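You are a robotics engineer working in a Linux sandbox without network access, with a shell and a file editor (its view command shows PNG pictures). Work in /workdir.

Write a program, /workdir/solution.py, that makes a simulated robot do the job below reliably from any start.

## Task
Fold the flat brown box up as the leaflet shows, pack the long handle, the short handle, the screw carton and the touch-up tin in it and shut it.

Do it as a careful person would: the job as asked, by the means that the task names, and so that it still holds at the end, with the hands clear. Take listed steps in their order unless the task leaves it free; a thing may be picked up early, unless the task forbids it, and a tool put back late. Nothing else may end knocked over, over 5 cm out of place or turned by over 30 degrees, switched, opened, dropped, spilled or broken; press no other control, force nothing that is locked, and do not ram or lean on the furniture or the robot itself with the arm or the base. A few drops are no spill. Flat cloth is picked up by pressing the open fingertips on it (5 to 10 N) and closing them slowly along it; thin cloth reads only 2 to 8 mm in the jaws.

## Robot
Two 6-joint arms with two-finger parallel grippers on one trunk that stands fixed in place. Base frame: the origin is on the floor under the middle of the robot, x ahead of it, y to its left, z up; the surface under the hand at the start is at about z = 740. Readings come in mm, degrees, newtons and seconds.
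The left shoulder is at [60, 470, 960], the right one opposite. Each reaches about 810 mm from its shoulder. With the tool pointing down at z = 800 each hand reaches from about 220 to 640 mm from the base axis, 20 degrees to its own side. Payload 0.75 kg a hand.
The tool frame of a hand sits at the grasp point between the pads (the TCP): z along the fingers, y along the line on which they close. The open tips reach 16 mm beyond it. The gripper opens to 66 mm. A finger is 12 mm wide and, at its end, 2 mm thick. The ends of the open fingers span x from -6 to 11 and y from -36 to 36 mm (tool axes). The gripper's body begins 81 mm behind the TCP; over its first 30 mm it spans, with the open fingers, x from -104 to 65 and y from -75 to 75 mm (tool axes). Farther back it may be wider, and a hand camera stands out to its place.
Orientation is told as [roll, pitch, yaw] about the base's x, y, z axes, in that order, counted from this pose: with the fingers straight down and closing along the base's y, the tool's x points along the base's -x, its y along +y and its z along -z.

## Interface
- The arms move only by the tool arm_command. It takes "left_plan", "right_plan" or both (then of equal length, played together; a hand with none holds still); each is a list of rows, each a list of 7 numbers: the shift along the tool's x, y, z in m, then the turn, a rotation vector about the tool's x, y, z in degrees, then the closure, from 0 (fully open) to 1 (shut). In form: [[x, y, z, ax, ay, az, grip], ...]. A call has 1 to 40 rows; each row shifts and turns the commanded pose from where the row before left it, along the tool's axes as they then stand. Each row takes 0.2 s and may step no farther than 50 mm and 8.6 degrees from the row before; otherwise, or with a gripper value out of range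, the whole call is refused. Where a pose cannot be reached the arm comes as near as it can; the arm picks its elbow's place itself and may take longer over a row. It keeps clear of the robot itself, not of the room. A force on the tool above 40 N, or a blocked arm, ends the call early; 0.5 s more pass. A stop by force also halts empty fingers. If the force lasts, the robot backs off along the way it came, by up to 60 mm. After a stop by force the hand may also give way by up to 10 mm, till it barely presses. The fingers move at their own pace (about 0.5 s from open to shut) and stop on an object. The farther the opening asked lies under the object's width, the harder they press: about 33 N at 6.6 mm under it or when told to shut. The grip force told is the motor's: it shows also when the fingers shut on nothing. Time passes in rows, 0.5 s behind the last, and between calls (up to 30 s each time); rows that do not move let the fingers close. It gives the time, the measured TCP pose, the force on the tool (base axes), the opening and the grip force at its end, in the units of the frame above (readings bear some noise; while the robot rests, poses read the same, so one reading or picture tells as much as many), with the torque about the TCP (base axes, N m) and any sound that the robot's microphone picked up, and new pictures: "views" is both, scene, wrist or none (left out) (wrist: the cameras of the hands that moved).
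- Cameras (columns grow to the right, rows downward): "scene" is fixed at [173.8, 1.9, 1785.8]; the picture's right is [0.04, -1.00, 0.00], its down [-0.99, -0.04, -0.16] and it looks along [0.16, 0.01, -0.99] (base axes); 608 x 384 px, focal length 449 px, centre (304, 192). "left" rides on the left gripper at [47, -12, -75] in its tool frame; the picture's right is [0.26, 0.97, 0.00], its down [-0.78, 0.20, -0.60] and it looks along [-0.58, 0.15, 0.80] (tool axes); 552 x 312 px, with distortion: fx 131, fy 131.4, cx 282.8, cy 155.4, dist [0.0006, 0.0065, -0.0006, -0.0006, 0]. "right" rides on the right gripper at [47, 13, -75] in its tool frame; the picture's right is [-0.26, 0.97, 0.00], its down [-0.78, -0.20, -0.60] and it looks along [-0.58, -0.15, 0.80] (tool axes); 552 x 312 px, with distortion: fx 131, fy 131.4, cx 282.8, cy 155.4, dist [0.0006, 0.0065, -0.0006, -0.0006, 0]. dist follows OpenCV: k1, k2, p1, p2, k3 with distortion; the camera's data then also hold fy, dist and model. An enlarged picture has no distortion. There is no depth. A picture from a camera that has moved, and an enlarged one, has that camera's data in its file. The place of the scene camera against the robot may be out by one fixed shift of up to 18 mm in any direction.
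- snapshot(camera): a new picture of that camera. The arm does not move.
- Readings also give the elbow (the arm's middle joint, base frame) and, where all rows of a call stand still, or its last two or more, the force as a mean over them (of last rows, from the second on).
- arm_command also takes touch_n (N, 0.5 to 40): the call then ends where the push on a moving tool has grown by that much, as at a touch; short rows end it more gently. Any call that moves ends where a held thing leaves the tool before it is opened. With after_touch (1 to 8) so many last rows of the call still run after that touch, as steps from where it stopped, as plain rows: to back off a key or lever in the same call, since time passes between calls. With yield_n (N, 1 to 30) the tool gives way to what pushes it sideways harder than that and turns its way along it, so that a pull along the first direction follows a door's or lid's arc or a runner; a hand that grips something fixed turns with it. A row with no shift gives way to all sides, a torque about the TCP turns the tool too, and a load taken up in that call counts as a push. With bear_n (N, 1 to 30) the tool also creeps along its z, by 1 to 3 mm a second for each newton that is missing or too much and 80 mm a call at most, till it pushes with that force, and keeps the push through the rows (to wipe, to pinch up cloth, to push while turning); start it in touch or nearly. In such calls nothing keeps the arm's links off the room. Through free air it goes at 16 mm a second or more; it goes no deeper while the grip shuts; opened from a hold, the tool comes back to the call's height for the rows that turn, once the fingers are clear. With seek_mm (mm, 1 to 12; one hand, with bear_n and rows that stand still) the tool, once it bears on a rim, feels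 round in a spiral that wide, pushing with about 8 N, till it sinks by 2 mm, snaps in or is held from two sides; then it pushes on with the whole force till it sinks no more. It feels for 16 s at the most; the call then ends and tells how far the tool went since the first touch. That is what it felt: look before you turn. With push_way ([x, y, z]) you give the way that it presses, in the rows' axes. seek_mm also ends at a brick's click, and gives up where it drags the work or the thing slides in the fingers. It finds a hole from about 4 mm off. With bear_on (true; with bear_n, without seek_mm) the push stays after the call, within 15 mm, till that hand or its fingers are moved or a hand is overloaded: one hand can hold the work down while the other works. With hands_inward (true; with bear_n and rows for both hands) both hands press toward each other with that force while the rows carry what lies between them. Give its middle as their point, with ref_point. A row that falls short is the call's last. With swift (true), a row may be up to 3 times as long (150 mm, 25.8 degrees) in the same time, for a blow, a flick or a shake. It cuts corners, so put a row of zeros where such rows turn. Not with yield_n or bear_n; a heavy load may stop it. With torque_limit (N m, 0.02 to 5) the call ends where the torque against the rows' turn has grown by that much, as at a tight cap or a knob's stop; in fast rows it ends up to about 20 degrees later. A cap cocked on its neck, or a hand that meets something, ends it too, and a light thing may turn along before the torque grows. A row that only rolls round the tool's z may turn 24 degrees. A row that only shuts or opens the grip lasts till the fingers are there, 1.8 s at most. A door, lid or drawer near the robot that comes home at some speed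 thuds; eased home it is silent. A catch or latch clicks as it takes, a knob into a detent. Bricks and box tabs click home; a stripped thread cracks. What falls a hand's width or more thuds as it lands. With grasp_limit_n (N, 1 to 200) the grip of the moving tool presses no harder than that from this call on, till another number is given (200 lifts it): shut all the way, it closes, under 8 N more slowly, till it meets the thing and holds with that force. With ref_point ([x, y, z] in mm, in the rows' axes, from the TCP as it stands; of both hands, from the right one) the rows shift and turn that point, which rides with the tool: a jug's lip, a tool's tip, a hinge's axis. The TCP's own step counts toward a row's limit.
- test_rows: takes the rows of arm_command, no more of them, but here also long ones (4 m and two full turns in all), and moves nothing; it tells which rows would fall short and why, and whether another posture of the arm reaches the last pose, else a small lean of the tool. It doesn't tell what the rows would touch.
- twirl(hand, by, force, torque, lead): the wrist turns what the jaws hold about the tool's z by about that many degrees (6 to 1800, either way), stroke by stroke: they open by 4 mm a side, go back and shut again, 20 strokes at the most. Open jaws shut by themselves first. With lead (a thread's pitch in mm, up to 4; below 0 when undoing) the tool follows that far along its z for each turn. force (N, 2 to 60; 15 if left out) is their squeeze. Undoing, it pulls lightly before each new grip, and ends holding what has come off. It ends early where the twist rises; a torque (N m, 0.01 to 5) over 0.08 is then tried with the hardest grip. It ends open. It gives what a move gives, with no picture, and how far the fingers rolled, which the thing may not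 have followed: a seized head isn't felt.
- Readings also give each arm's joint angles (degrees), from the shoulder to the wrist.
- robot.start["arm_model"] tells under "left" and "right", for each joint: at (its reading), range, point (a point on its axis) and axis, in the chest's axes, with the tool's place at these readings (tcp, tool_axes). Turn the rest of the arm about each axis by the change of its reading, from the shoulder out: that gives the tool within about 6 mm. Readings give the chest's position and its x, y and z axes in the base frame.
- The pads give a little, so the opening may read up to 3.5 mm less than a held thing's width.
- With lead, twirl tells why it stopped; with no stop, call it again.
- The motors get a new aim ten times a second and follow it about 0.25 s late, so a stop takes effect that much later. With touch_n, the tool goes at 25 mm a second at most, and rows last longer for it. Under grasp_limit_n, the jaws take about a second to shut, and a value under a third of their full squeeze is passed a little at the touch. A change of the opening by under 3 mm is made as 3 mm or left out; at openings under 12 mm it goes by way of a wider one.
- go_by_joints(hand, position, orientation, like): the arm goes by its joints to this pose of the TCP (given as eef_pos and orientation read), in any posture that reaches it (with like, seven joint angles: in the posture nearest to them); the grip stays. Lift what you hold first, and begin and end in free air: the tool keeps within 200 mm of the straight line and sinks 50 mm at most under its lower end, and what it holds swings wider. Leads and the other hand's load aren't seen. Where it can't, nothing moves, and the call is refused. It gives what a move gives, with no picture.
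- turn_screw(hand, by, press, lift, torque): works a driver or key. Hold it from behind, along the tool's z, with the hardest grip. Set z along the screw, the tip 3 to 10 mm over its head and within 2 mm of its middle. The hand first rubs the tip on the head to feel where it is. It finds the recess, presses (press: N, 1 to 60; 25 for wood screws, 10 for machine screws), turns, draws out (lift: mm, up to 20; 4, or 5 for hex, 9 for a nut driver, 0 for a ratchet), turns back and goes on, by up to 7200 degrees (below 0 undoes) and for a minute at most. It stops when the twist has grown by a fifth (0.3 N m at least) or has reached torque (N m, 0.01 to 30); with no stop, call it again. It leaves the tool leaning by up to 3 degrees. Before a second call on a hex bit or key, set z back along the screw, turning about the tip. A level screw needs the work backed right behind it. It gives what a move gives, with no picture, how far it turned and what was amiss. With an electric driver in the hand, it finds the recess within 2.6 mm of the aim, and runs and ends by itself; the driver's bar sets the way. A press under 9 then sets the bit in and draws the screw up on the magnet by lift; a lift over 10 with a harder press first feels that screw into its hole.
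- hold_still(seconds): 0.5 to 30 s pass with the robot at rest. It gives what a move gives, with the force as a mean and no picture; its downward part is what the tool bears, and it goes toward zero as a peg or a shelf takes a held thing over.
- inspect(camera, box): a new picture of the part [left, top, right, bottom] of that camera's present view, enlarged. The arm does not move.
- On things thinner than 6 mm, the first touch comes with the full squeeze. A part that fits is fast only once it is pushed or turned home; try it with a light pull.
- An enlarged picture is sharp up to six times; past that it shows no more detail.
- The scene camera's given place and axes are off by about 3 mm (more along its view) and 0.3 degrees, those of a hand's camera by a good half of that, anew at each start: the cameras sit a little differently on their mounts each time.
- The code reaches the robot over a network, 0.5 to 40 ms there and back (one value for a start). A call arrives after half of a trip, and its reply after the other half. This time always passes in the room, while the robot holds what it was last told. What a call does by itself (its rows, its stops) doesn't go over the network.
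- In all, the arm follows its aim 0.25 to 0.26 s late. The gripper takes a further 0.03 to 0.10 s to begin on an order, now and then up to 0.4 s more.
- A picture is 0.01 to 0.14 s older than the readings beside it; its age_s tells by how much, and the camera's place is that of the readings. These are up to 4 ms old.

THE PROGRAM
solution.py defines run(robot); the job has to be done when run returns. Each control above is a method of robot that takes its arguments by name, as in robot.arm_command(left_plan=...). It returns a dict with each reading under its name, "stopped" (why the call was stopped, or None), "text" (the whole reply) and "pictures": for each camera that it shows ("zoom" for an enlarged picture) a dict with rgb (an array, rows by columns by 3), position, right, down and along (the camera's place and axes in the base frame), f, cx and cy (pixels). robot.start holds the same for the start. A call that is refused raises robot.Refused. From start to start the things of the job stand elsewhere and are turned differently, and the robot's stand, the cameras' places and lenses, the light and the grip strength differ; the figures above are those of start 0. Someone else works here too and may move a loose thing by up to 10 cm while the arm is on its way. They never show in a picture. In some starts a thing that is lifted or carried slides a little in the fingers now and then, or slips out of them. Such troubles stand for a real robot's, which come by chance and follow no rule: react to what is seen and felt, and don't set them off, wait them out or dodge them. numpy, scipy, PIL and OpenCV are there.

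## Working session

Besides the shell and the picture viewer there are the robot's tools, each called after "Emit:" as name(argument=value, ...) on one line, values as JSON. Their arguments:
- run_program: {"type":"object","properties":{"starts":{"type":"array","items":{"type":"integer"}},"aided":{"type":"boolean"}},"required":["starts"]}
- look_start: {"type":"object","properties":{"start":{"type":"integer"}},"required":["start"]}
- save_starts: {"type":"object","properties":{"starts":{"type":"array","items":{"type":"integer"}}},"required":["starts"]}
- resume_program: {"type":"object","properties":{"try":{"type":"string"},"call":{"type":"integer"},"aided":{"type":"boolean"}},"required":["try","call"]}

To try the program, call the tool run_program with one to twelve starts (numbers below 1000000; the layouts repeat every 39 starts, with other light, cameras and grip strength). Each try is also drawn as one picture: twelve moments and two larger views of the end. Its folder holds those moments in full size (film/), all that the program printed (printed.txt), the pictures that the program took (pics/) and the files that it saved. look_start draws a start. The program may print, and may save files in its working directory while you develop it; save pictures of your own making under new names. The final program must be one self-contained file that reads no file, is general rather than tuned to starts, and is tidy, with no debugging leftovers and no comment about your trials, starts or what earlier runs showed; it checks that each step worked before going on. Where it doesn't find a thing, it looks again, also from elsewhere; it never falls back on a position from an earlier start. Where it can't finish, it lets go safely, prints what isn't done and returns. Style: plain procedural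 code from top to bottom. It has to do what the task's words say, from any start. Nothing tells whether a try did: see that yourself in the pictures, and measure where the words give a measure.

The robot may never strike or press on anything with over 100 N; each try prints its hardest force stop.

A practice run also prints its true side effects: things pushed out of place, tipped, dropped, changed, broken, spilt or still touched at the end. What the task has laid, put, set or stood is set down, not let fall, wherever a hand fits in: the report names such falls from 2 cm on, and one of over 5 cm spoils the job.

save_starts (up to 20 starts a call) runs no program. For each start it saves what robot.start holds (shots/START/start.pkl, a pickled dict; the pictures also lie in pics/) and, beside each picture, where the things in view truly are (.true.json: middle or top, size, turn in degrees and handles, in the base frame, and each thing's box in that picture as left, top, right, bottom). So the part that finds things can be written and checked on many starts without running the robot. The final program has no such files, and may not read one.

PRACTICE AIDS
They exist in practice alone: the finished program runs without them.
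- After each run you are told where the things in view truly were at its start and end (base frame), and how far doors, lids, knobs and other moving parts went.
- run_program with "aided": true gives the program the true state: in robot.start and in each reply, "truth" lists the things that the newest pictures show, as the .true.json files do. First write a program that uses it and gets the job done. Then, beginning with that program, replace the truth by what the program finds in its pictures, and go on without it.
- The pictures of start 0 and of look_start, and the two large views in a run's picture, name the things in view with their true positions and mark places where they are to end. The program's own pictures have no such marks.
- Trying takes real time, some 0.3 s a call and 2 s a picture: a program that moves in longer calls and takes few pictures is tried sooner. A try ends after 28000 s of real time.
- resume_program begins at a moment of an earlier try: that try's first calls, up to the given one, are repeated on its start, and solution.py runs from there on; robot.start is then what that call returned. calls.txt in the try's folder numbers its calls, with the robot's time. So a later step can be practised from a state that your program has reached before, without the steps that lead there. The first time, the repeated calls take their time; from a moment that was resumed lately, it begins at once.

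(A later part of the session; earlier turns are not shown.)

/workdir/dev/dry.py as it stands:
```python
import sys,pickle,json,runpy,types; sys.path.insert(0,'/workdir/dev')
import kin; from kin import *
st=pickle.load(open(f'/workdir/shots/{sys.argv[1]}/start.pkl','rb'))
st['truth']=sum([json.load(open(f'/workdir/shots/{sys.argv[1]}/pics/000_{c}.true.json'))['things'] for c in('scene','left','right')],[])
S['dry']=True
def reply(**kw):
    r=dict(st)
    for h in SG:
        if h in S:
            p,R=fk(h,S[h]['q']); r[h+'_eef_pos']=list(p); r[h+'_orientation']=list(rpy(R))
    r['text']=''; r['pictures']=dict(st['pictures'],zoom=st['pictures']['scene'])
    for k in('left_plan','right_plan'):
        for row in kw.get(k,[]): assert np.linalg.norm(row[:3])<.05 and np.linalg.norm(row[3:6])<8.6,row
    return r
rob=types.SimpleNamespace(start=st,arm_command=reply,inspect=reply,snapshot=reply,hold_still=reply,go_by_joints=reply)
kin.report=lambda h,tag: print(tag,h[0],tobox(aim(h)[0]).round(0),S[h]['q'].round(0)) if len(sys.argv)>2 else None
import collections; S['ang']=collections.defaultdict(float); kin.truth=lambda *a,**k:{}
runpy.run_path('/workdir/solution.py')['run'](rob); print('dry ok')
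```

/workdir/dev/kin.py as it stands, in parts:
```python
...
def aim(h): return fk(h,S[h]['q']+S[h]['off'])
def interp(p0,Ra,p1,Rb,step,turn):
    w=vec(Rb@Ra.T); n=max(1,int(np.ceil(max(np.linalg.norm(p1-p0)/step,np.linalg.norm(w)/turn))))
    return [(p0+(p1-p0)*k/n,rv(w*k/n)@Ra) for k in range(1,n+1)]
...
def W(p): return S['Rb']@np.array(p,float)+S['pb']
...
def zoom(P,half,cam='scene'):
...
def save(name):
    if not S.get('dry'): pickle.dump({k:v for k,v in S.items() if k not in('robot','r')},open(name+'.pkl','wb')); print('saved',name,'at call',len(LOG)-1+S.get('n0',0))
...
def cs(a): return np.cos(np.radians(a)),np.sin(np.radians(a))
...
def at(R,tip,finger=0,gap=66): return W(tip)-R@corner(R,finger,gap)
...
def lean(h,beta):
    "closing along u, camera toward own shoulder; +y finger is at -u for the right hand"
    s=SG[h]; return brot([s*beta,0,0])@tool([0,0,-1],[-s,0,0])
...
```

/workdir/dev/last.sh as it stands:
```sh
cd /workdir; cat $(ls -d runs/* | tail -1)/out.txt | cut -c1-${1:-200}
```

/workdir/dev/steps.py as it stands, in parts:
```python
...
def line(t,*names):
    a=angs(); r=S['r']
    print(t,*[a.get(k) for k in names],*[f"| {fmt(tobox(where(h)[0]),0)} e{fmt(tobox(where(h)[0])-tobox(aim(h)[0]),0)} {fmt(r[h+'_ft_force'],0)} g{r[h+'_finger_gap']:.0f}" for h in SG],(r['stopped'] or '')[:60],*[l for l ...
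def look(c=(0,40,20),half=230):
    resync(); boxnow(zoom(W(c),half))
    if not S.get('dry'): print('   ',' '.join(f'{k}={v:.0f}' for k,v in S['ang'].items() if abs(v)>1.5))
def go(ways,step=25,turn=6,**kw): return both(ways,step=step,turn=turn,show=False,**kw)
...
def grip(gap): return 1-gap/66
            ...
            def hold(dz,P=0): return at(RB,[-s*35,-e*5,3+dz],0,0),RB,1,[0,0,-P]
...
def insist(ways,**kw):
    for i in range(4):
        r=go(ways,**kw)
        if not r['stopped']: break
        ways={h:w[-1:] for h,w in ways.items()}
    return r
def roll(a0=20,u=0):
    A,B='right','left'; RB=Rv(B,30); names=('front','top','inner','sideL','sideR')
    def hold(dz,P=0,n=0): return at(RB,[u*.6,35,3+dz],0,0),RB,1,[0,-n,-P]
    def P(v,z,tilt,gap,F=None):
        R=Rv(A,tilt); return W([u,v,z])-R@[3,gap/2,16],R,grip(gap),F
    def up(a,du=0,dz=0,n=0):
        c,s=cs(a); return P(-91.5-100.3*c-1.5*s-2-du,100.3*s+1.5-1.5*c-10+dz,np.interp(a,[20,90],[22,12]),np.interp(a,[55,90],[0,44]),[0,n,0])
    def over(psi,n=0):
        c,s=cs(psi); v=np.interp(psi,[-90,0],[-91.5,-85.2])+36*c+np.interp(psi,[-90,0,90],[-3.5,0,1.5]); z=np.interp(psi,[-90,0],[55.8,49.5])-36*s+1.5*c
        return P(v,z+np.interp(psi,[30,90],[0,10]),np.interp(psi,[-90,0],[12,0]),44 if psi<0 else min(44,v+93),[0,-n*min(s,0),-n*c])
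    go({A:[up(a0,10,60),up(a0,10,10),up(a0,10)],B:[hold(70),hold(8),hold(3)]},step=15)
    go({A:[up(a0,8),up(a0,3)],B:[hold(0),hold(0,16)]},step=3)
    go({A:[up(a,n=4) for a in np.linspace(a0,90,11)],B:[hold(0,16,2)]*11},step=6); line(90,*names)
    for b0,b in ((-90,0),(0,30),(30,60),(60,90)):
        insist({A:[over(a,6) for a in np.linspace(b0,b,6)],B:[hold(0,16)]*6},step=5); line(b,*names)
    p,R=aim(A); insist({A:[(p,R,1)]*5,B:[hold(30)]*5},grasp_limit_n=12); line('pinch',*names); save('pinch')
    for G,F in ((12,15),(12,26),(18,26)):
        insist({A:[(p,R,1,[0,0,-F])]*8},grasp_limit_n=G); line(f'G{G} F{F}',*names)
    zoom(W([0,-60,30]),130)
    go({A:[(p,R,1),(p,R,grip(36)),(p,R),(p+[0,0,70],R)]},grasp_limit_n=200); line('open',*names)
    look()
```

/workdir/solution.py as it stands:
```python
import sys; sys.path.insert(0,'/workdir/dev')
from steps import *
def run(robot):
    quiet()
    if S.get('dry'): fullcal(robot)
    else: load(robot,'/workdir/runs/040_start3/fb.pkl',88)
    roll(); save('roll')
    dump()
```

```bash
sh /workdir/dev/last.sh 190; ls /workdir/runs/041_start3/pics
```

```text
90 83.6 8.2 7.3 83.9 80.0 | [7 43 18] e[4 -0 1] [-1 5 25] g0 | [0 -119 105] e[-3 1 2] [-6 -9 1] g44 
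0 91.3 37.0 60.7 83.4 81.5 | [7 43 18] e[4 0 1] [-1 -0 24] g0 | [-1 -73 65] e[-4 -2 -2] [-11 -13 9] g43 
30 90.8 37.0 84.3 83.5 83.3 | [7 43 18] e[4 -0 1] [-0 -0 24] g0 | [0 -73 49] e[-3 0 0] [2 5 11] g40 
60 89.8 34.3 104.3 84.7 84.7 | [7 43 18] e[4 0 1] [-2 0 26] g0 | [1 -79 44] e[-2 1 4] [2 4 8] g28 
90 89.3 40.9 114.3 86.0 86.0 | [7 43 18] e[4 -0 1] [-1 1 27] g0 | [1 -84 44] e[-2 4 5] [9 13 -2] g18 
pinch 90.3 41.3 122.0 87.0 87.0 | [4 46 45] e[1 3 -2] [0 -1 -4] g0 | [3 -88 45] e[0 0 5] [9 11 -2] g14 
saved pinch at call 96
G12 F15 90.6 57.7 121.3 87.6 87.6 | [4 45 46] e[1 2 -1] [2 -0 -6] g0 | [-1 -95 26] e[-4 -7 -14] [1 2 11] g9 
G12 F26 90.5 59.5 119.9 87.8 87.8 | [5 45 47] e[2 2 0] [2 -3 -5] g0 | [-2 -97 18] e[-5 -8 -22] [7 9 21] g9 
G18 F26 90.5 59.7 119.7 87.9 87.9 | [5 44 48] e[2 1 2] [2 -2 -3] g0 | [-2 -97 18] e[-5 -8 -22] [2 2 19] g9 
open 51.7 32.4 70.1 84.7 84.6 | [5 44 49] e[2 1 3] [2 -2 -4] g0 | [2 -91 111] e[-1 -2 1] [0 1 -4] g36 
   box [396.9   9.8 740. ] -2.25 res 0.7
    sideL=85 sideR=85 bearR=81 bearL=81 back=2 fearL=86 fearR=83 front=52 top=32 inner=70
saved roll at call 102
121_zoom.json
121_zoom.png
135_zoom.json
135_zoom.png
137_zoom.json
137_zoom.png
```

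```bash
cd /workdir
python3 - <<'E'
s=open('dev/steps.py').read()
a=s.index("    for b0,b in ((-90,0),(0,30)")
s=s[:a]+'''    names+=('fearL','fearR')
    insist({A:[over(a,6) for a in np.linspace(-90,-20,8)],B:[hold(0,16)]*8},step=5); line(-20,*names)
    for v,F in ((-58,10),(-67,16),(-73,22),(-73,28),(-78,28),(-70,24),(-62,14)):
        insist({A:[P(v,49,0,44,[0,0,-F])]*3,B:[hold(0,12)]*3},step=3); line(f'v{v} F{F}',*names)
    for b0,b in ((25,45),(45,65),(65,90)):
        insist({A:[over(a,6) for a in np.linspace(b0,b,5)],B:[hold(0,12)]*5},step=5); line(b,*names)
    p,R=aim(A); insist({A:[(p,R,1)]*5,B:[hold(30)]*5}); line('pinch',*names); save('pinch')
    insist({A:[(p,R,1,[0,0,-15])]*5}); line('down',*names)
    go({A:[(p,R,1),(p,R,grip(36)),(p,R),(p+[0,0,70],R)]}); line('open',*names)
    look()
'''
s=s.replace("np.interp(psi,[30,90],[0,10])","np.interp(psi,[30,90],[0,3])")
open('dev/steps.py','w').write(s)
E
python3 dev/dry.py 3 | tail -1
```

```text
dry ok
```

Emit:
resume_program(try="040_start3", call=88, aided=true)

```text
start 3: the program ran to its end; ended at 302 s after 20 calls; force stops 0; side effects: none; picture: runs/042_start3/film.png
truly, at the start (base frame, mm): flat brown box middle [390.0, 8.0, 741.0], turned -2.0 degrees; long handle middle [390.0, -291.0, 748.0], turned 86.0 degrees; flat brown box inside top [390.0, 10.0, 743.0], turned -2.0 degrees; short handle middle [464.0, -269.0, 748.0], turned -97.0 degrees; screw carton middle [571.0, -197.0, 750.0], turned -23.0 degrees; touch-up tin middle [543.0, -325.0, 751.0], turned 74.0 degrees; flat brown box left side middle [264.0, 12.0, 741.0], turned to 0.0 degrees (shut 90.0, open 0.0); flat brown box left front ear middle [260.0, -105.0, 741.0], turned to -0.0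 degrees (shut 90.0, open 0.0); flat brown box left back ear middle [268.0, 127.0, 741.0], turned to 0.0 degrees (shut 90.0, open 0.0); flat brown box front wall middle [386.0, -108.0, 741.0], turned to -0.0 degrees (shut 90.0, open 0.0); flat brown box wall top middle [385.0, -135.0, 741.0], turned to -0.0 degrees (shut 90.0, open 0.0); flat brown box back wall middle [393.0, 124.0, 741.0], turned to -0.0 degrees (shut 90.0, open 0.0); flat brown box inner wall middle [384.0, -162.0, 741.0], turned to 0.0 degrees (shut 90.0, open 0.0); flat brown box right side middle [515.0, 4.0, 741.0], turned to 0.0 degrees (shut 90.0, open 0.0); flat brown box left lid wing middle [281.0, 241.0, 741.0], turned to 0.0 degrees (shut 90.0, open 0.0); flat brown box right front ear middle [511.0, -113.0, 741.0], turned to -0.0 degrees (shut 90.0, open 0.0)
truly, at the end (base frame, mm): flat brown box middle [393.0, 10.0, 741.0], turned -3.0 degrees; long handle middle [390.0, -291.0, 748.0], turned 86.0 degrees; flat brown box inside top [393.0, 12.0, 743.0], turned -3.0 degrees; short handle middle [464.0, -269.0, 748.0], turned -97.0 degrees; screw carton middle [571.0, -197.0, 750.0], turned -23.0 degrees; touch-up tin middle [543.0, -325.0, 751.0], turned 74.0 degrees; flat brown box inner wall middle [388.0, -90.0, 795.0], turned to 70.1 degrees (shut 90.0, open 0.0); flat brown box wall top middle [387.0, -111.0, 783.0], turned to 34.5 degrees (shut 90.0, open 0.0); flat brown box back wall middle [398.0, 126.0, 742.0], turned to 2.1 degrees (shut 90.0, open 0.0); flat brown box front wall middle [388.0, -96.0, 760.0], turned to 51.6 degrees (shut 90.0, open 0.0); flat brown box left back ear middle [320.0, 106.0, 768.0], turned to 81.3 degrees (shut 90.0, open 0.0); flat brown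 box right back ear middle [474.0, 99.0, 768.0], turned to 81.2 degrees (shut 90.0, open 0.0); flat brown box right front ear middle [463.0, -85.0, 768.0], turned to 83.1 degrees (shut 90.0, open 0.0); flat brown box left front ear middle [314.0, -76.0, 768.0], turned to 85.6 degrees (shut 90.0, open 0.0); flat brown box left side middle [289.0, 15.0, 766.0], turned to 84.7 degrees (shut 90.0, open 0.0); flat brown box right side middle [496.0, 6.0, 766.0], turned to 84.6 degrees (shut 90.0, open 0.0)
truly, parts that move: flat brown box left side turns from 90 (shut) to 0 (open) degrees: 0 at the start, 0 to 88.1 on the way, 84.7 at the end; flat brown box left front ear turns from 90 (shut) to 0 (open) degrees: -0 at the start, -0 to 103.8 on the way, 85.6 at the end; flat brown box left back ear turns from 90 (shut) to 0 (open) degrees: 0 at the start, 0 to 81.3 on the way, 81.3 at the end; flat brown box front wall turns from 90 (shut) to 0 (open) degrees: -0 at the start, -0 to 91.7 on the way, 51.6 at the end; flat brown box wall top turns from 90 (shut) to 0 (open) degrees: -0 at the start, -0 to 66.2 on the way, 34.5 at the end; flat brown box back wall turns from 90 (shut) to 0 (open) degrees: -0 at the start, -0 to 2.1 on the way, 2.1 at the end; flat brown box inner wall turns from 90 (shut) to 0 (open) degrees: 0 at the start, 0 to 119.3 on the way, 70.1 at the end; flat brown box right side turns from 90 (shut) to 0 (open) degrees: 0 at the start, 0 to 88.1 on the way, 84.6 at the end
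```

```bash
sh /workdir/dev/last.sh 190
```

```text
90 83.6 8.2 7.3 83.9 80.0 | [7 43 18] e[4 -0 1] [-1 5 25] g0 | [0 -119 105] e[-3 1 2] [-6 -9 1] g44 
-20 91.7 41.2 30.9 83.4 80.2 103.8 98.3 | [7 43 18] e[4 -0 1] [-1 0 24] g0 | [-2 -75 79] e[-5 1 -1] [-8 -10 6] g44 
v-58 F10 84.6 64.1 47.9 85.5 85.5 88.9 88.9 | [7 43 18] e[4 -0 1] [-2 -1 11] g0 | [-2 -79 59] e[-5 1 -6] [-5 -5 6] g44 
v-67 F16 87.0 56.6 79.3 85.9 85.9 89.2 89.2 | [6 43 18] e[3 -0 1] [4 -5 12] g0 | [-6 -90 50] e[-9 -1 -15] [10 18 -0] g45 
v-73 F22 88.4 56.4 97.3 86.5 86.5 89.4 89.4 | [6 42 18] e[3 -1 1] [4 -5 12] g0 | [-7 -97 45] e[-10 -2 -20] [10 17 0] g45 
v-73 F28 88.9 60.2 104.5 87.1 87.1 89.5 89.5 | [6 42 18] e[3 -1 1] [3 -5 12] g0 | [-8 -100 39] e[-11 -5 -26] [2 8 7] g45 
v-78 F28 90.1 66.2 113.4 88.1 88.1 89.7 89.7 | [6 42 18] e[3 -1 1] [3 -5 12] g0 | [-9 -107 35] e[-12 -7 -30] [8 12 1] g44 
v-70 F24 89.7 64.1 110.4 88.1 88.1 89.6 89.6 | [6 42 18] e[3 -1 1] [2 -5 13] g0 | [-10 -103 31] e[-13 -11 -34] [-6 -7 3] g44 
v-62 F14 87.7 55.2 97.7 88.0 88.0 89.4 89.4 | [6 42 18] e[3 -1 1] [2 -4 12] g0 | [-9 -92 39] e[-12 -8 -26] [-6 -5 2] g44 
45 88.4 50.6 92.1 86.3 86.5 89.4 89.4 | [6 42 18] e[3 -1 1] [2 -5 12] g0 | [0 -78 38] e[-3 -2 -4] [3 3 5] g33 
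65 88.9 54.1 105.4 86.9 87.0 89.5 89.5 | [5 42 18] e[2 -1 1] [-0 -1 18] g0 | [1 -83 31] e[-2 -2 -4] [-4 -3 -2] g23 
90 90.5 59.7 119.3 87.9 87.9 90.0 90.0 | [5 43 18] e[2 0 1] [4 -3 23] g0 | [2 -88 30] e[-1 0 -3] [-3 -1 -6] g9 
pinch 90.5 60.1 119.3 87.9 87.9 90.0 90.0 | [-1 45 43] e[-4 2 -4] [1 -3 -5] g0 | [3 -89 31] e[-0 -1 -2] [-2 -3 -0] g8 
saved pinch at call 105
down 90.5 60.5 119.0 88.0 88.0 90.0 90.0 | [-1 45 43] e[-4 2 -3] [2 -3 -4] g0 | [3 -89 30] e[-0 -1 -2] [3 4 24] g8 
open 51.6 34.5 70.1 84.7 84.6 85.6 83.1 | [-0 45 44] e[-3 2 -2] [3 -3 -4] g0 | [3 -90 98] e[-0 -2 -5] [-2 -1 -5] g36 
   box [392.7  10.3 740. ] -2.67 res 0.6
    sideL=85 sideR=85 bearR=81 bearL=81 back=2 fearL=86 fearR=83 front=52 top=34 inner=70
saved roll at call 108
```

```bash
cd /workdir; python3 - <<'E'
s=open('dev/steps.py').read()
a=s.index("    def over(psi,n=0):"); b=s.index("    go({A:[up(a0,10,60)")
s=s[:a]+'''    def over(psi):
        r=np.interp(psi,[-90,-50,15,55],[32,15,15,36]); n=np.interp(psi,[-90,-50,15,55],[6,14,16,7])
        c,s=cs(psi); t=np.radians(np.interp(psi,[-90,5],[5,90]))
        v=-91.5+6.3*np.sin(t)+r*c+np.interp(psi,[-90,0,90],[-3.5,0,1.5]); z=49.5+6.3*np.cos(t)-r*s+1.5*c
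        return P(v,z,np.interp(psi,[-90,0],[12,0]),np.interp(psi,[-90,-30],[44,30]) if psi<0 else min(30,v+93) if psi<15 else v+93,[0,-n*min(s,0),-n*c])
'''+s[b:]
a=s.index("    insist({A:[over(a,6) for a in np.linspace(-90,-20,8)]"); b=s.index("    p,R=aim(A); insist({A:[(p,R,1)]*5")
s=s[:a]+'''    B_=(-90,-50,-25,-5,15,35,55,90)
    for b0,b in zip(B_,B_[1:]):
        insist({A:[over(a) for a in np.linspace(b0,b,6)],B:[hold(0,18,6*(b<-10))]*6},step=5); line(b,*names)
'''+s[b:]
open('dev/steps.py','w').write(s)
E
python3 dev/dry.py 3 | tail -1
```

```text
dry ok
```

Emit:
resume_program(try="040_start3", call=88, aided=true)

```text
start 3: the program ran to its end; ended at 295 s after 15 calls; force stops 0; side effects: none; picture: runs/043_start3/film.png
truly, at the start (base frame, mm): flat brown box middle [390.0, 8.0, 741.0], turned -2.0 degrees; long handle middle [390.0, -291.0, 748.0], turned 86.0 degrees; flat brown box inside top [390.0, 10.0, 743.0], turned -2.0 degrees; short handle middle [464.0, -269.0, 748.0], turned -97.0 degrees; screw carton middle [571.0, -197.0, 750.0], turned -23.0 degrees; touch-up tin middle [543.0, -325.0, 751.0], turned 74.0 degrees; flat brown box left side middle [264.0, 12.0, 741.0], turned to 0.0 degrees (shut 90.0, open 0.0); flat brown box left front ear middle [260.0, -105.0, 741.0], turned to -0.0 degrees (shut 90.0, open 0.0); flat brown box left back ear middle [268.0, 127.0, 741.0], turned to 0.0 degrees (shut 90.0, open 0.0); flat brown box front wall middle [386.0, -108.0, 741.0], turned to -0.0 degrees (shut 90.0, open 0.0); flat brown box wall top middle [385.0, -135.0, 741.0], turned to -0.0 degrees (shut 90.0, open 0.0); flat brown box back wall middle [393.0, 124.0, 741.0], turned to -0.0 degrees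 (shut 90.0, open 0.0); flat brown box inner wall middle [384.0, -162.0, 741.0], turned to 0.0 degrees (shut 90.0, open 0.0); flat brown box right side middle [515.0, 4.0, 741.0], turned to 0.0 degrees (shut 90.0, open 0.0); flat brown box left lid wing middle [281.0, 241.0, 741.0], turned to 0.0 degrees (shut 90.0, open 0.0); flat brown box right front ear middle [511.0, -113.0, 741.0], turned to -0.0 degrees (shut 90.0, open 0.0)
truly, at the end (base frame, mm): flat brown box middle [393.0, 6.0, 758.0], turned -2.0 degrees; long handle middle [390.0, -291.0, 748.0], turned 86.0 degrees; flat brown box inside top [393.0, 8.0, 759.0], turned -2.0 degrees; short handle middle [464.0, -269.0, 748.0], turned -97.0 degrees; screw carton middle [571.0, -197.0, 750.0], turned -23.0 degrees; touch-up tin middle [543.0, -325.0, 751.0], turned 74.0 degrees; flat brown box wall top middle [389.0, -91.0, 822.0], turned to 61.7 degrees (shut 90.0, open 0.0); flat brown box inner wall middle [390.0, -66.0, 820.0], turned to 51.0 degrees (shut 90.0, open 0.0); flat brown box front wall middle [389.0, -89.0, 797.0], turned to 68.7 degrees (shut 90.0, open 0.0); flat brown box back wall middle [398.0, 121.0, 742.0], turned to 7.4 degrees (shut 90.0, open 0.0); flat brown box right front ear middle [463.0, -81.0, 798.0], turned to 87.3 degrees (shut 90.0, open 0.0); flat brown box left front ear middle [316.0, -75.0, 798.0], turned to 87.5 degrees (shut 90.0, open 0.0); flat brown box left back ear middle [321.0, 104.0, 768.0], turned to 81.3 degrees (shut 90.0, open 0.0); flat brown box right back ear middle [473.0, 98.0, 768.0], turned to 81.2 degrees (shut 90.0, open 0.0); flat brown box left side middle [290.0, 15.0, 782.0], turned to 87.2 degrees (shut 90.0, open 0.0); flat brown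 box right side middle [496.0, 6.0, 782.0], turned to 87.2 degrees (shut 90.0, open 0.0)
truly, parts that move: flat brown box left side turns from 90 (shut) to 0 (open) degrees: 0 at the start, 0 to 90.2 on the way, 87.2 at the end; flat brown box left front ear turns from 90 (shut) to 0 (open) degrees: -0 at the start, -0 to 113.2 on the way, 87.5 at the end; flat brown box left back ear turns from 90 (shut) to 0 (open) degrees: 0 at the start, 0 to 81.3 on the way, 81.3 at the end; flat brown box front wall turns from 90 (shut) to 0 (open) degrees: -0 at the start, -0 to 92.4 on the way, 68.7 at the end; flat brown box wall top turns from 90 (shut) to 0 (open) degrees: -0 at the start, -0 to 97.8 on the way, 61.7 at the end; flat brown box back wall turns from 90 (shut) to 0 (open) degrees: -0 at the start, -0 to 7.5 on the way, 7.4 at the end; flat brown box inner wall turns from 90 (shut) to 0 (open) degrees: 0 at the start, 0 to 86.4 on the way, 51 at the end; flat brown box right side turns from 90 (shut) to 0 (open) degrees: 0 at the start, 0 to 90.3 on the way, 87.2 at the end
```

```bash
sh /workdir/dev/last.sh 190
```

```text
90 83.9 8.3 7.4 83.9 80.0 | [6 44 18] e[3 1 1] [-3 7 26] g0 | [0 -118 106] e[-3 2 3] [-6 -9 1] g44 
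-50 92.4 38.0 12.2 83.3 79.8 113.2 102.9 | [6 44 18] e[3 1 1] [0 11 30] g0 | [-6 -90 80] e[-9 9 -0] [-5 -9 7] g34 
-25 91.6 63.0 13.7 83.6 83.4 102.4 103.4 | [6 43 18] e[3 0 1] [0 11 29] g0 | [-7 -84 71] e[-10 6 -4] [-6 -8 12] g31 
-5 87.8 97.5 21.8 90.1 90.1 90.3 89.6 | [6 43 18] e[3 0 1] [-0 1 29] g0 | [-6 -86 56] e[-9 -0 -13] [-6 -6 10] g31 
15 88.2 97.8 38.8 90.2 90.3 89.8 89.6 | [6 43 18] e[3 0 1] [-1 -0 29] g0 | [-6 -83 50] e[-9 -2 -13] [-2 0 13] g23 
35 88.1 97.3 38.2 90.2 90.3 89.5 89.5 | [6 43 18] e[3 0 1] [-1 -0 30] g0 | [-4 -79 43] e[-7 -1 -9] [-4 -4 7] g30 
55 89.0 97.7 49.8 90.2 90.3 89.6 89.6 | [6 43 18] e[3 0 1] [5 -5 25] g0 | [1 -79 32] e[-2 -0 -4] [-8 -9 8] g30 
90 88.6 88.3 74.4 90.0 90.1 89.5 89.5 | [6 44 18] e[3 1 1] [5 -3 28] g0 | [2 -84 31] e[-1 5 1] [10 16 -3] g19 
pinch 88.6 81.8 84.3 89.9 89.9 89.5 89.5 | [-1 45 42] e[-4 2 -5] [2 0 -5] g0 | [3 -85 31] e[0 3 2] [6 10 -2] g17 
saved pinch at call 100
down 88.7 80.5 86.4 89.8 89.9 89.5 89.5 | [-0 45 43] e[-3 2 -4] [2 -2 -5] g0 | [3 -86 31] e[0 2 1] [2 4 29] g16 
open 70.8 62.2 51.5 87.6 87.6 87.7 87.7 | [-0 44 44] e[-3 1 -3] [3 -2 -4] g0 | [2 -91 95] e[-1 -2 -5] [-2 -2 -5] g36 
   box [393.    8.4 740. ] -2.39 res 7.3
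    sideL=87 sideR=87 bearR=81 bearL=81 back=8 fearL=88 fearR=88 front=70 top=62 inner=51
saved roll at call 103
```

```bash
cd /workdir
python3 - <<'E'
s=open('dev/steps.py').read()
s=s.replace("r=np.interp(psi,[-90,-50,15,55],[32,15,15,36]); n=np.interp(psi,[-90,-50,15,55],[6,14,16,7])","r=np.interp(psi,[-90,-50,-15,30,70],[32,18,18,36,42]); n=np.interp(psi,[-90,-50,-15,30],[6,11,12,7])")
s=s.replace("np.interp(psi,[-90,-30],[44,30]) if psi<0 else min(30,v+93) if psi<15 else v+93","np.interp(psi,[-90,-30],[44,34]) if psi<0 else max(34,v+93) if psi<30 else v+93")
s=s.replace("B_=(-90,-50,-25,-5,15,35,55,90)","B_=(-90,-40,-15,15,55,90)")
a=s.index("    p,R=aim(A); insist({A:[(p,R,1)]*5")
s=s[:a]+'''    p,R=aim(A); insist({A:[(p,R,1)]*5,B:[hold(0,18)]*5}); line('pinch',*names)
    insist({A:[(p,R,1,[0,0,10])]*5,B:[hold(0,22)]*5}); line('lift',*names)
    RL=lean(B,22); L=lambda dz,F=0:(at(RL,[-65,-83,53+dz],0,0),RL,1,[0,0,-F])
    insist({A:[(p,R,1)]*4,B:[hold(0),hold(70),L(20),L(3)]},step=15); line('over',*names); save('pinch')
    zoom(W([0,-60,30]),130)
    insist({A:[(p,R,1)]*3,B:[L(0),L(0,10),L(0,10)]},step=3,grasp_limit_n=12); line('10',*names)
    for F in (20,28): insist({A:[(p,R,1,[0,0,-10])]*4,B:[L(0,F)]*4}); line(F,*names)
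    go({B:[L(0),L(30)]}); line('off',*names)
    go({A:[(p,R,1),(p,R,grip(50)),(p,R),(p+[0,0,70],R)]},grasp_limit_n=200); line('open',*names)
    look()
'''
s=s.replace("if 'sound' in l or 'heard' in l","if 'sound' in l or 'heard' in l or 'click' in l")
open('dev/steps.py','w').write(s)
E
sed -i 's/roll();/roll(u=50);/' solution.py; python3 dev/dry.py 3 | tail -1
```

```text
dry ok
```

Emit:
resume_program(try="040_start3", call=88, aided=true)

```text
start 3: the program ran to its end; ended at 297 s after 19 calls; force stops 0; side effects: order box is still touched; order box front is still touched; order box inner is still touched; picture: runs/044_start3/film.png
truly, at the start (base frame, mm): flat brown box middle [390.0, 8.0, 741.0], turned -2.0 degrees; long handle middle [390.0, -291.0, 748.0], turned 86.0 degrees; flat brown box inside top [390.0, 10.0, 743.0], turned -2.0 degrees; short handle middle [464.0, -269.0, 748.0], turned -97.0 degrees; screw carton middle [571.0, -197.0, 750.0], turned -23.0 degrees; touch-up tin middle [543.0, -325.0, 751.0], turned 74.0 degrees; flat brown box left side middle [264.0, 12.0, 741.0], turned to 0.0 degrees (shut 90.0, open 0.0); flat brown box left front ear middle [260.0, -105.0, 741.0], turned to -0.0 degrees (shut 90.0, open 0.0); flat brown box left back ear middle [268.0, 127.0, 741.0], turned to 0.0 degrees (shut 90.0, open 0.0); flat brown box front wall middle [386.0, -108.0, 741.0], turned to -0.0 degrees (shut 90.0, open 0.0); flat brown box wall top middle [385.0, -135.0, 741.0], turned to -0.0 degrees (shut 90.0, open 0.0); flat brown box back wall middle [393.0, 124.0, 741.0], turned to -0.0 degrees (shut 90.0, open 0.0); flat brown box inner wall middle [384.0, -162.0, 741.0], turned to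 0.0 degrees (shut 90.0, open 0.0); flat brown box right side middle [515.0, 4.0, 741.0], turned to 0.0 degrees (shut 90.0, open 0.0); flat brown box left lid wing middle [281.0, 241.0, 741.0], turned to 0.0 degrees (shut 90.0, open 0.0); flat brown box right front ear middle [511.0, -113.0, 741.0], turned to -0.0 degrees (shut 90.0, open 0.0)
truly, at the end (base frame, mm): flat brown box middle [394.0, 12.0, 741.0], turned -2.0 degrees; long handle middle [390.0, -291.0, 748.0], turned 86.0 degrees; flat brown box inside top [394.0, 14.0, 743.0], turned -2.0 degrees; short handle middle [464.0, -269.0, 748.0], turned -97.0 degrees; screw carton middle [571.0, -197.0, 750.0], turned -23.0 degrees; touch-up tin middle [543.0, -325.0, 751.0], turned 74.0 degrees; flat brown box right front ear middle [463.0, -79.0, 766.0], turned to 89.6 degrees (shut 90.0, open 0.0); flat brown box front wall middle [390.0, -80.0, 766.0], turned to 89.6 degrees (shut 90.0, open 0.0); flat brown box inner wall middle [390.0, -73.0, 767.0], turned to 99.6 degrees (shut 90.0, open 0.0); flat brown box wall top middle [390.0, -76.0, 790.0], turned to 80.9 degrees (shut 90.0, open 0.0); flat brown box left side middle [292.0, 16.0, 766.0], turned to 88.7 degrees (shut 90.0, open 0.0); flat brown box right side middle [496.0, 8.0, 766.0], turned to 88.7 degrees (shut 90.0, open 0.0); flat brown box left front ear middle [317.0, -73.0, 766.0], turned to 89.6 degrees (shut 90.0, open 0.0); flat brown box left back ear middle [322.0, 107.0, 766.0], turned to 81.3 degrees (shut 90.0, open 0.0); flat brown box back wall middle [398.0, 128.0, 742.0], turned to 1.6 degrees (shut 90.0, open 0.0); flat brown box right back ear middle [472.0, 101.0, 766.0], turned to 81.4 degrees (shut 90.0, open 0.0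)
truly, parts that move: flat brown box left side turns from 90 (shut) to 0 (open) degrees: 0 at the start, 0 to 90.2 on the way, 88.7 at the end; flat brown box left front ear turns from 90 (shut) to 0 (open) degrees: -0 at the start, -0 to 111.1 on the way, 89.6 at the end; flat brown box left back ear turns from 90 (shut) to 0 (open) degrees: 0 at the start, 0 to 81.3 on the way, 81.3 at the end; flat brown box front wall turns from 90 (shut) to 0 (open) degrees: -0 at the start, -0 to 92.2 on the way, 89.6 at the end; flat brown box wall top turns from 90 (shut) to 0 (open) degrees: -0 at the start, -0 to 97.9 on the way, 80.9 at the end; flat brown box back wall turns from 90 (shut) to 0 (open) degrees: -0 at the start, -0 to 1.6 on the way, 1.6 at the end; flat brown box inner wall turns from 90 (shut) to 0 (open) degrees: 0 at the start, 0 to 109.5 on the way, 99.6 at the end; flat brown box right side turns from 90 (shut) to 0 (open) degrees: 0 at the start, 0 to 90.2 on the way, 88.7 at the end
```

```bash
sh /workdir/dev/last.sh 190
```

```text
90 83.7 8.2 7.3 83.9 80.0 | [36 44 18] e[3 1 1] [-1 6 26] g0 | [51 -118 106] e[-2 2 3] [-9 -10 2] g44 
-40 92.2 46.5 12.3 83.3 79.8 111.1 101.8 | [36 44 18] e[3 1 1] [-4 13 27] g0 | [46 -87 78] e[-7 7 -2] [-7 -9 6] g37 
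-15 91.2 64.7 18.5 84.5 84.3 100.9 103.4 | [36 43 18] e[3 0 1] [-2 12 26] g0 | [46 -82 69] e[-7 4 -4] [-8 -8 12] g34 
15 90.6 89.6 29.9 89.2 89.2 92.1 92.5 | [36 43 18] e[3 0 1] [-1 2 32] g0 | [50 -77 50] e[-3 -3 -9] [-7 -8 7] g37 
55 90.3 97.9 49.1 90.2 90.2 90.0 89.8 | [36 43 18] e[3 0 1] [3 -1 26] g0 | [52 -78 30] e[-1 -0 -4] [-7 -5 6] g32 
90 88.7 91.5 69.6 90.1 90.1 89.5 89.5 | [36 44 18] e[3 1 1] [1 0 27] g0 | [52 -82 28] e[-1 6 5] [9 14 0] g21 
pinch 88.6 86.8 76.6 90.0 90.0 89.5 89.5 | [36 44 18] e[3 1 1] [1 0 27] g0 | [52 -83 28] e[-1 5 5] [9 14 -1] g19 
lift 90.0 70.7 109.5 88.4 88.4 89.6 89.6 | [36 44 18] e[3 1 1] [1 2 35] g0 | [53 -87 29] e[-0 2 6] [3 6 -10] g8 
100  r tip[49.7 -86.8 13.2] e[0.0 0.0 0.0] F[2 4 17] o[-7 7 1] g8.2/27 M[-0.3 0.2 0.0] sideL=88.4 sideR=88.4 bearR=81.5 bearL=81.3 back=1.4 fearL=89.6 fearR=89.6 front=89.9 wingR=1.4 wingL=1
100  l tip[-19.7 -15.8 68.0] e[0.0 0.0 0.0] F[-7 7 1] o[2 4 17] g0.0/23 M[-0.1 -0.1 0.1]  left hand out of reach, approached as far as the arm can: row 17 (row 17: the arm would meet the oth
over 89.9 72.5 107.7 88.4 88.4 89.6 89.6 | [-13 -13 84] e[0 0 0] [-7 7 1] g0 | [53 -87 29] e[0 0 0] [2 4 17] g8 
saved pinch at call 100
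102  r tip[49.7 -87.0 12.2] e[0.0 0.0 0.0] F[2 4 14] o[-6 6 1] g8.7/14 M[-0.2 0.2 0.0] sideL=88.7 sideR=88.7 top=78.2 inner=102.2 left hand out of reach, approached as far as the arm can: ro
102  l tip[-19.6 -16.0 68.1] e[0.0 0.0 0.0] F[-6 6 1] o[2 4 14] g0.0/23 M[-0.1 -0.1 0.1]  left hand out of reach, approached as far as the arm can: row 1 (row 1: the arm would meet the other
10 89.9 78.2 102.2 88.7 88.7 89.6 89.6 | [-13 -14 85] e[0 0 0] [-6 6 1] g0 | [53 -87 28] e[0 0 0] [2 4 14] g9 
103  r tip[49.7 -87.1 12.1] e[0.0 0.0 0.0] F[-6 -4 14] o[-7 7 1] g8.7/13 M[0.1 0.0 0.0] front=89.6 top=79.3 inner=101.1 left hand out of reach, approached as far as the arm can: row 1 (row 1
103  l tip[-19.6 -16.1 68.1] e[0.0 0.0 0.0] F[-7 7 1] o[-6 -4 14] g0.0/23 M[-0.1 -0.1 0.1]  left hand out of reach, approached as far as the arm can: row 1 (row 1: the arm would meet the oth
20 89.6 79.3 101.1 88.7 88.7 89.6 89.6 | [-13 -14 85] e[0 0 0] [-7 7 1] g0 | [53 -87 28] e[0 0 0] [-6 -4 14] g9 
104  r tip[49.1 -88.6 1.4] e[0.0 0.0 0.0] F[3 5 17] o[-3 5 2] g9.0/11 M[0.0 0.1 0.0] top=80.9 inner=99.6 box[394 12 741 -2 0] left hand out of reach, approached as far as the arm can: row 1 
104  l tip[-20.0 -16.5 67.9] e[0.0 0.0 0.0] F[-3 5 2] o[3 5 17] g0.0/23 M[0.0 0.1 0.0]  left hand out of reach, approached as far as the arm can: row 1 (row 1: the arm would meet the other a
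28 89.6 80.9 99.6 88.7 88.7 89.6 89.6 | [-13 -14 84] e[0 0 0] [-3 5 2] g0 | [52 -89 17] e[0 0 0] [3 5 17] g9  heard: click, click
105  l tip[-24.1 -13.6 54.6] e[0.0 0.0 0.0] F[-4 7 1] o[1 4 17] g0.0/23 M[-0.1 -0.1 0.1]  left hand out of reach, approached as far as the arm can: row 1 (row 1: the arm would meet the other
off 89.6 80.9 99.6 88.7 88.7 89.6 89.6 | [-17 -12 71] e[0 0 0] [-4 7 1] g0 | [52 -89 17] e[0 0 0] [1 4 17] g9 
106  r tip[49.1 -88.7 1.4] e[0.0 0.0 0.0] F[-2 1 16] o[-6 6 2] g8.2/30 M[0.3 -0.1 0.0]  right hand out of reach, approached as far as the arm can: row 1 (row 1: the arm would meet the other 
open 89.6 80.9 99.6 88.7 88.7 89.6 89.6 | [-17 -12 71] e[-0 0 -0] [-6 6 2] g0 | [52 -89 17] e[0 0 0] [-2 1 16] g8 
   box [393.5  12.1 740. ] -2.25 res 0.6
    sideL=89 sideR=89 bearR=81 bearL=81 back=2 fearL=90 fearR=90 front=90 top=81 inner=100
saved roll at call 107
```

```bash
cd /workdir; cat solution.py; wc -l dev/*.py
```

```text
import sys; sys.path.insert(0,'/workdir/dev')
from steps import *
def run(robot):
    quiet()
    if S.get('dry'): fullcal(robot)
    else: load(robot,'/workdir/runs/040_start3/fb.pkl',88)
    roll(u=50); save('roll')
    dump()
   80 dev/cal1.py
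   45 dev/cal2.py
   18 dev/dry.py
   28 dev/e1.py
   18 dev/e2.py
   35 dev/fr.py
   26 dev/fr2.py
   19 dev/fr3.py
  245 dev/kin.py
   19 dev/kp.py
   12 dev/leaf.py
   49 dev/lib0.py
   52 dev/model0.py
   13 dev/mont.py
   23 dev/rect.py
  123 dev/steps.py
   44 dev/tips.py
    8 dev/tl.py
   21 dev/top.py
   27 dev/x_doubleV.py
  905 total
```

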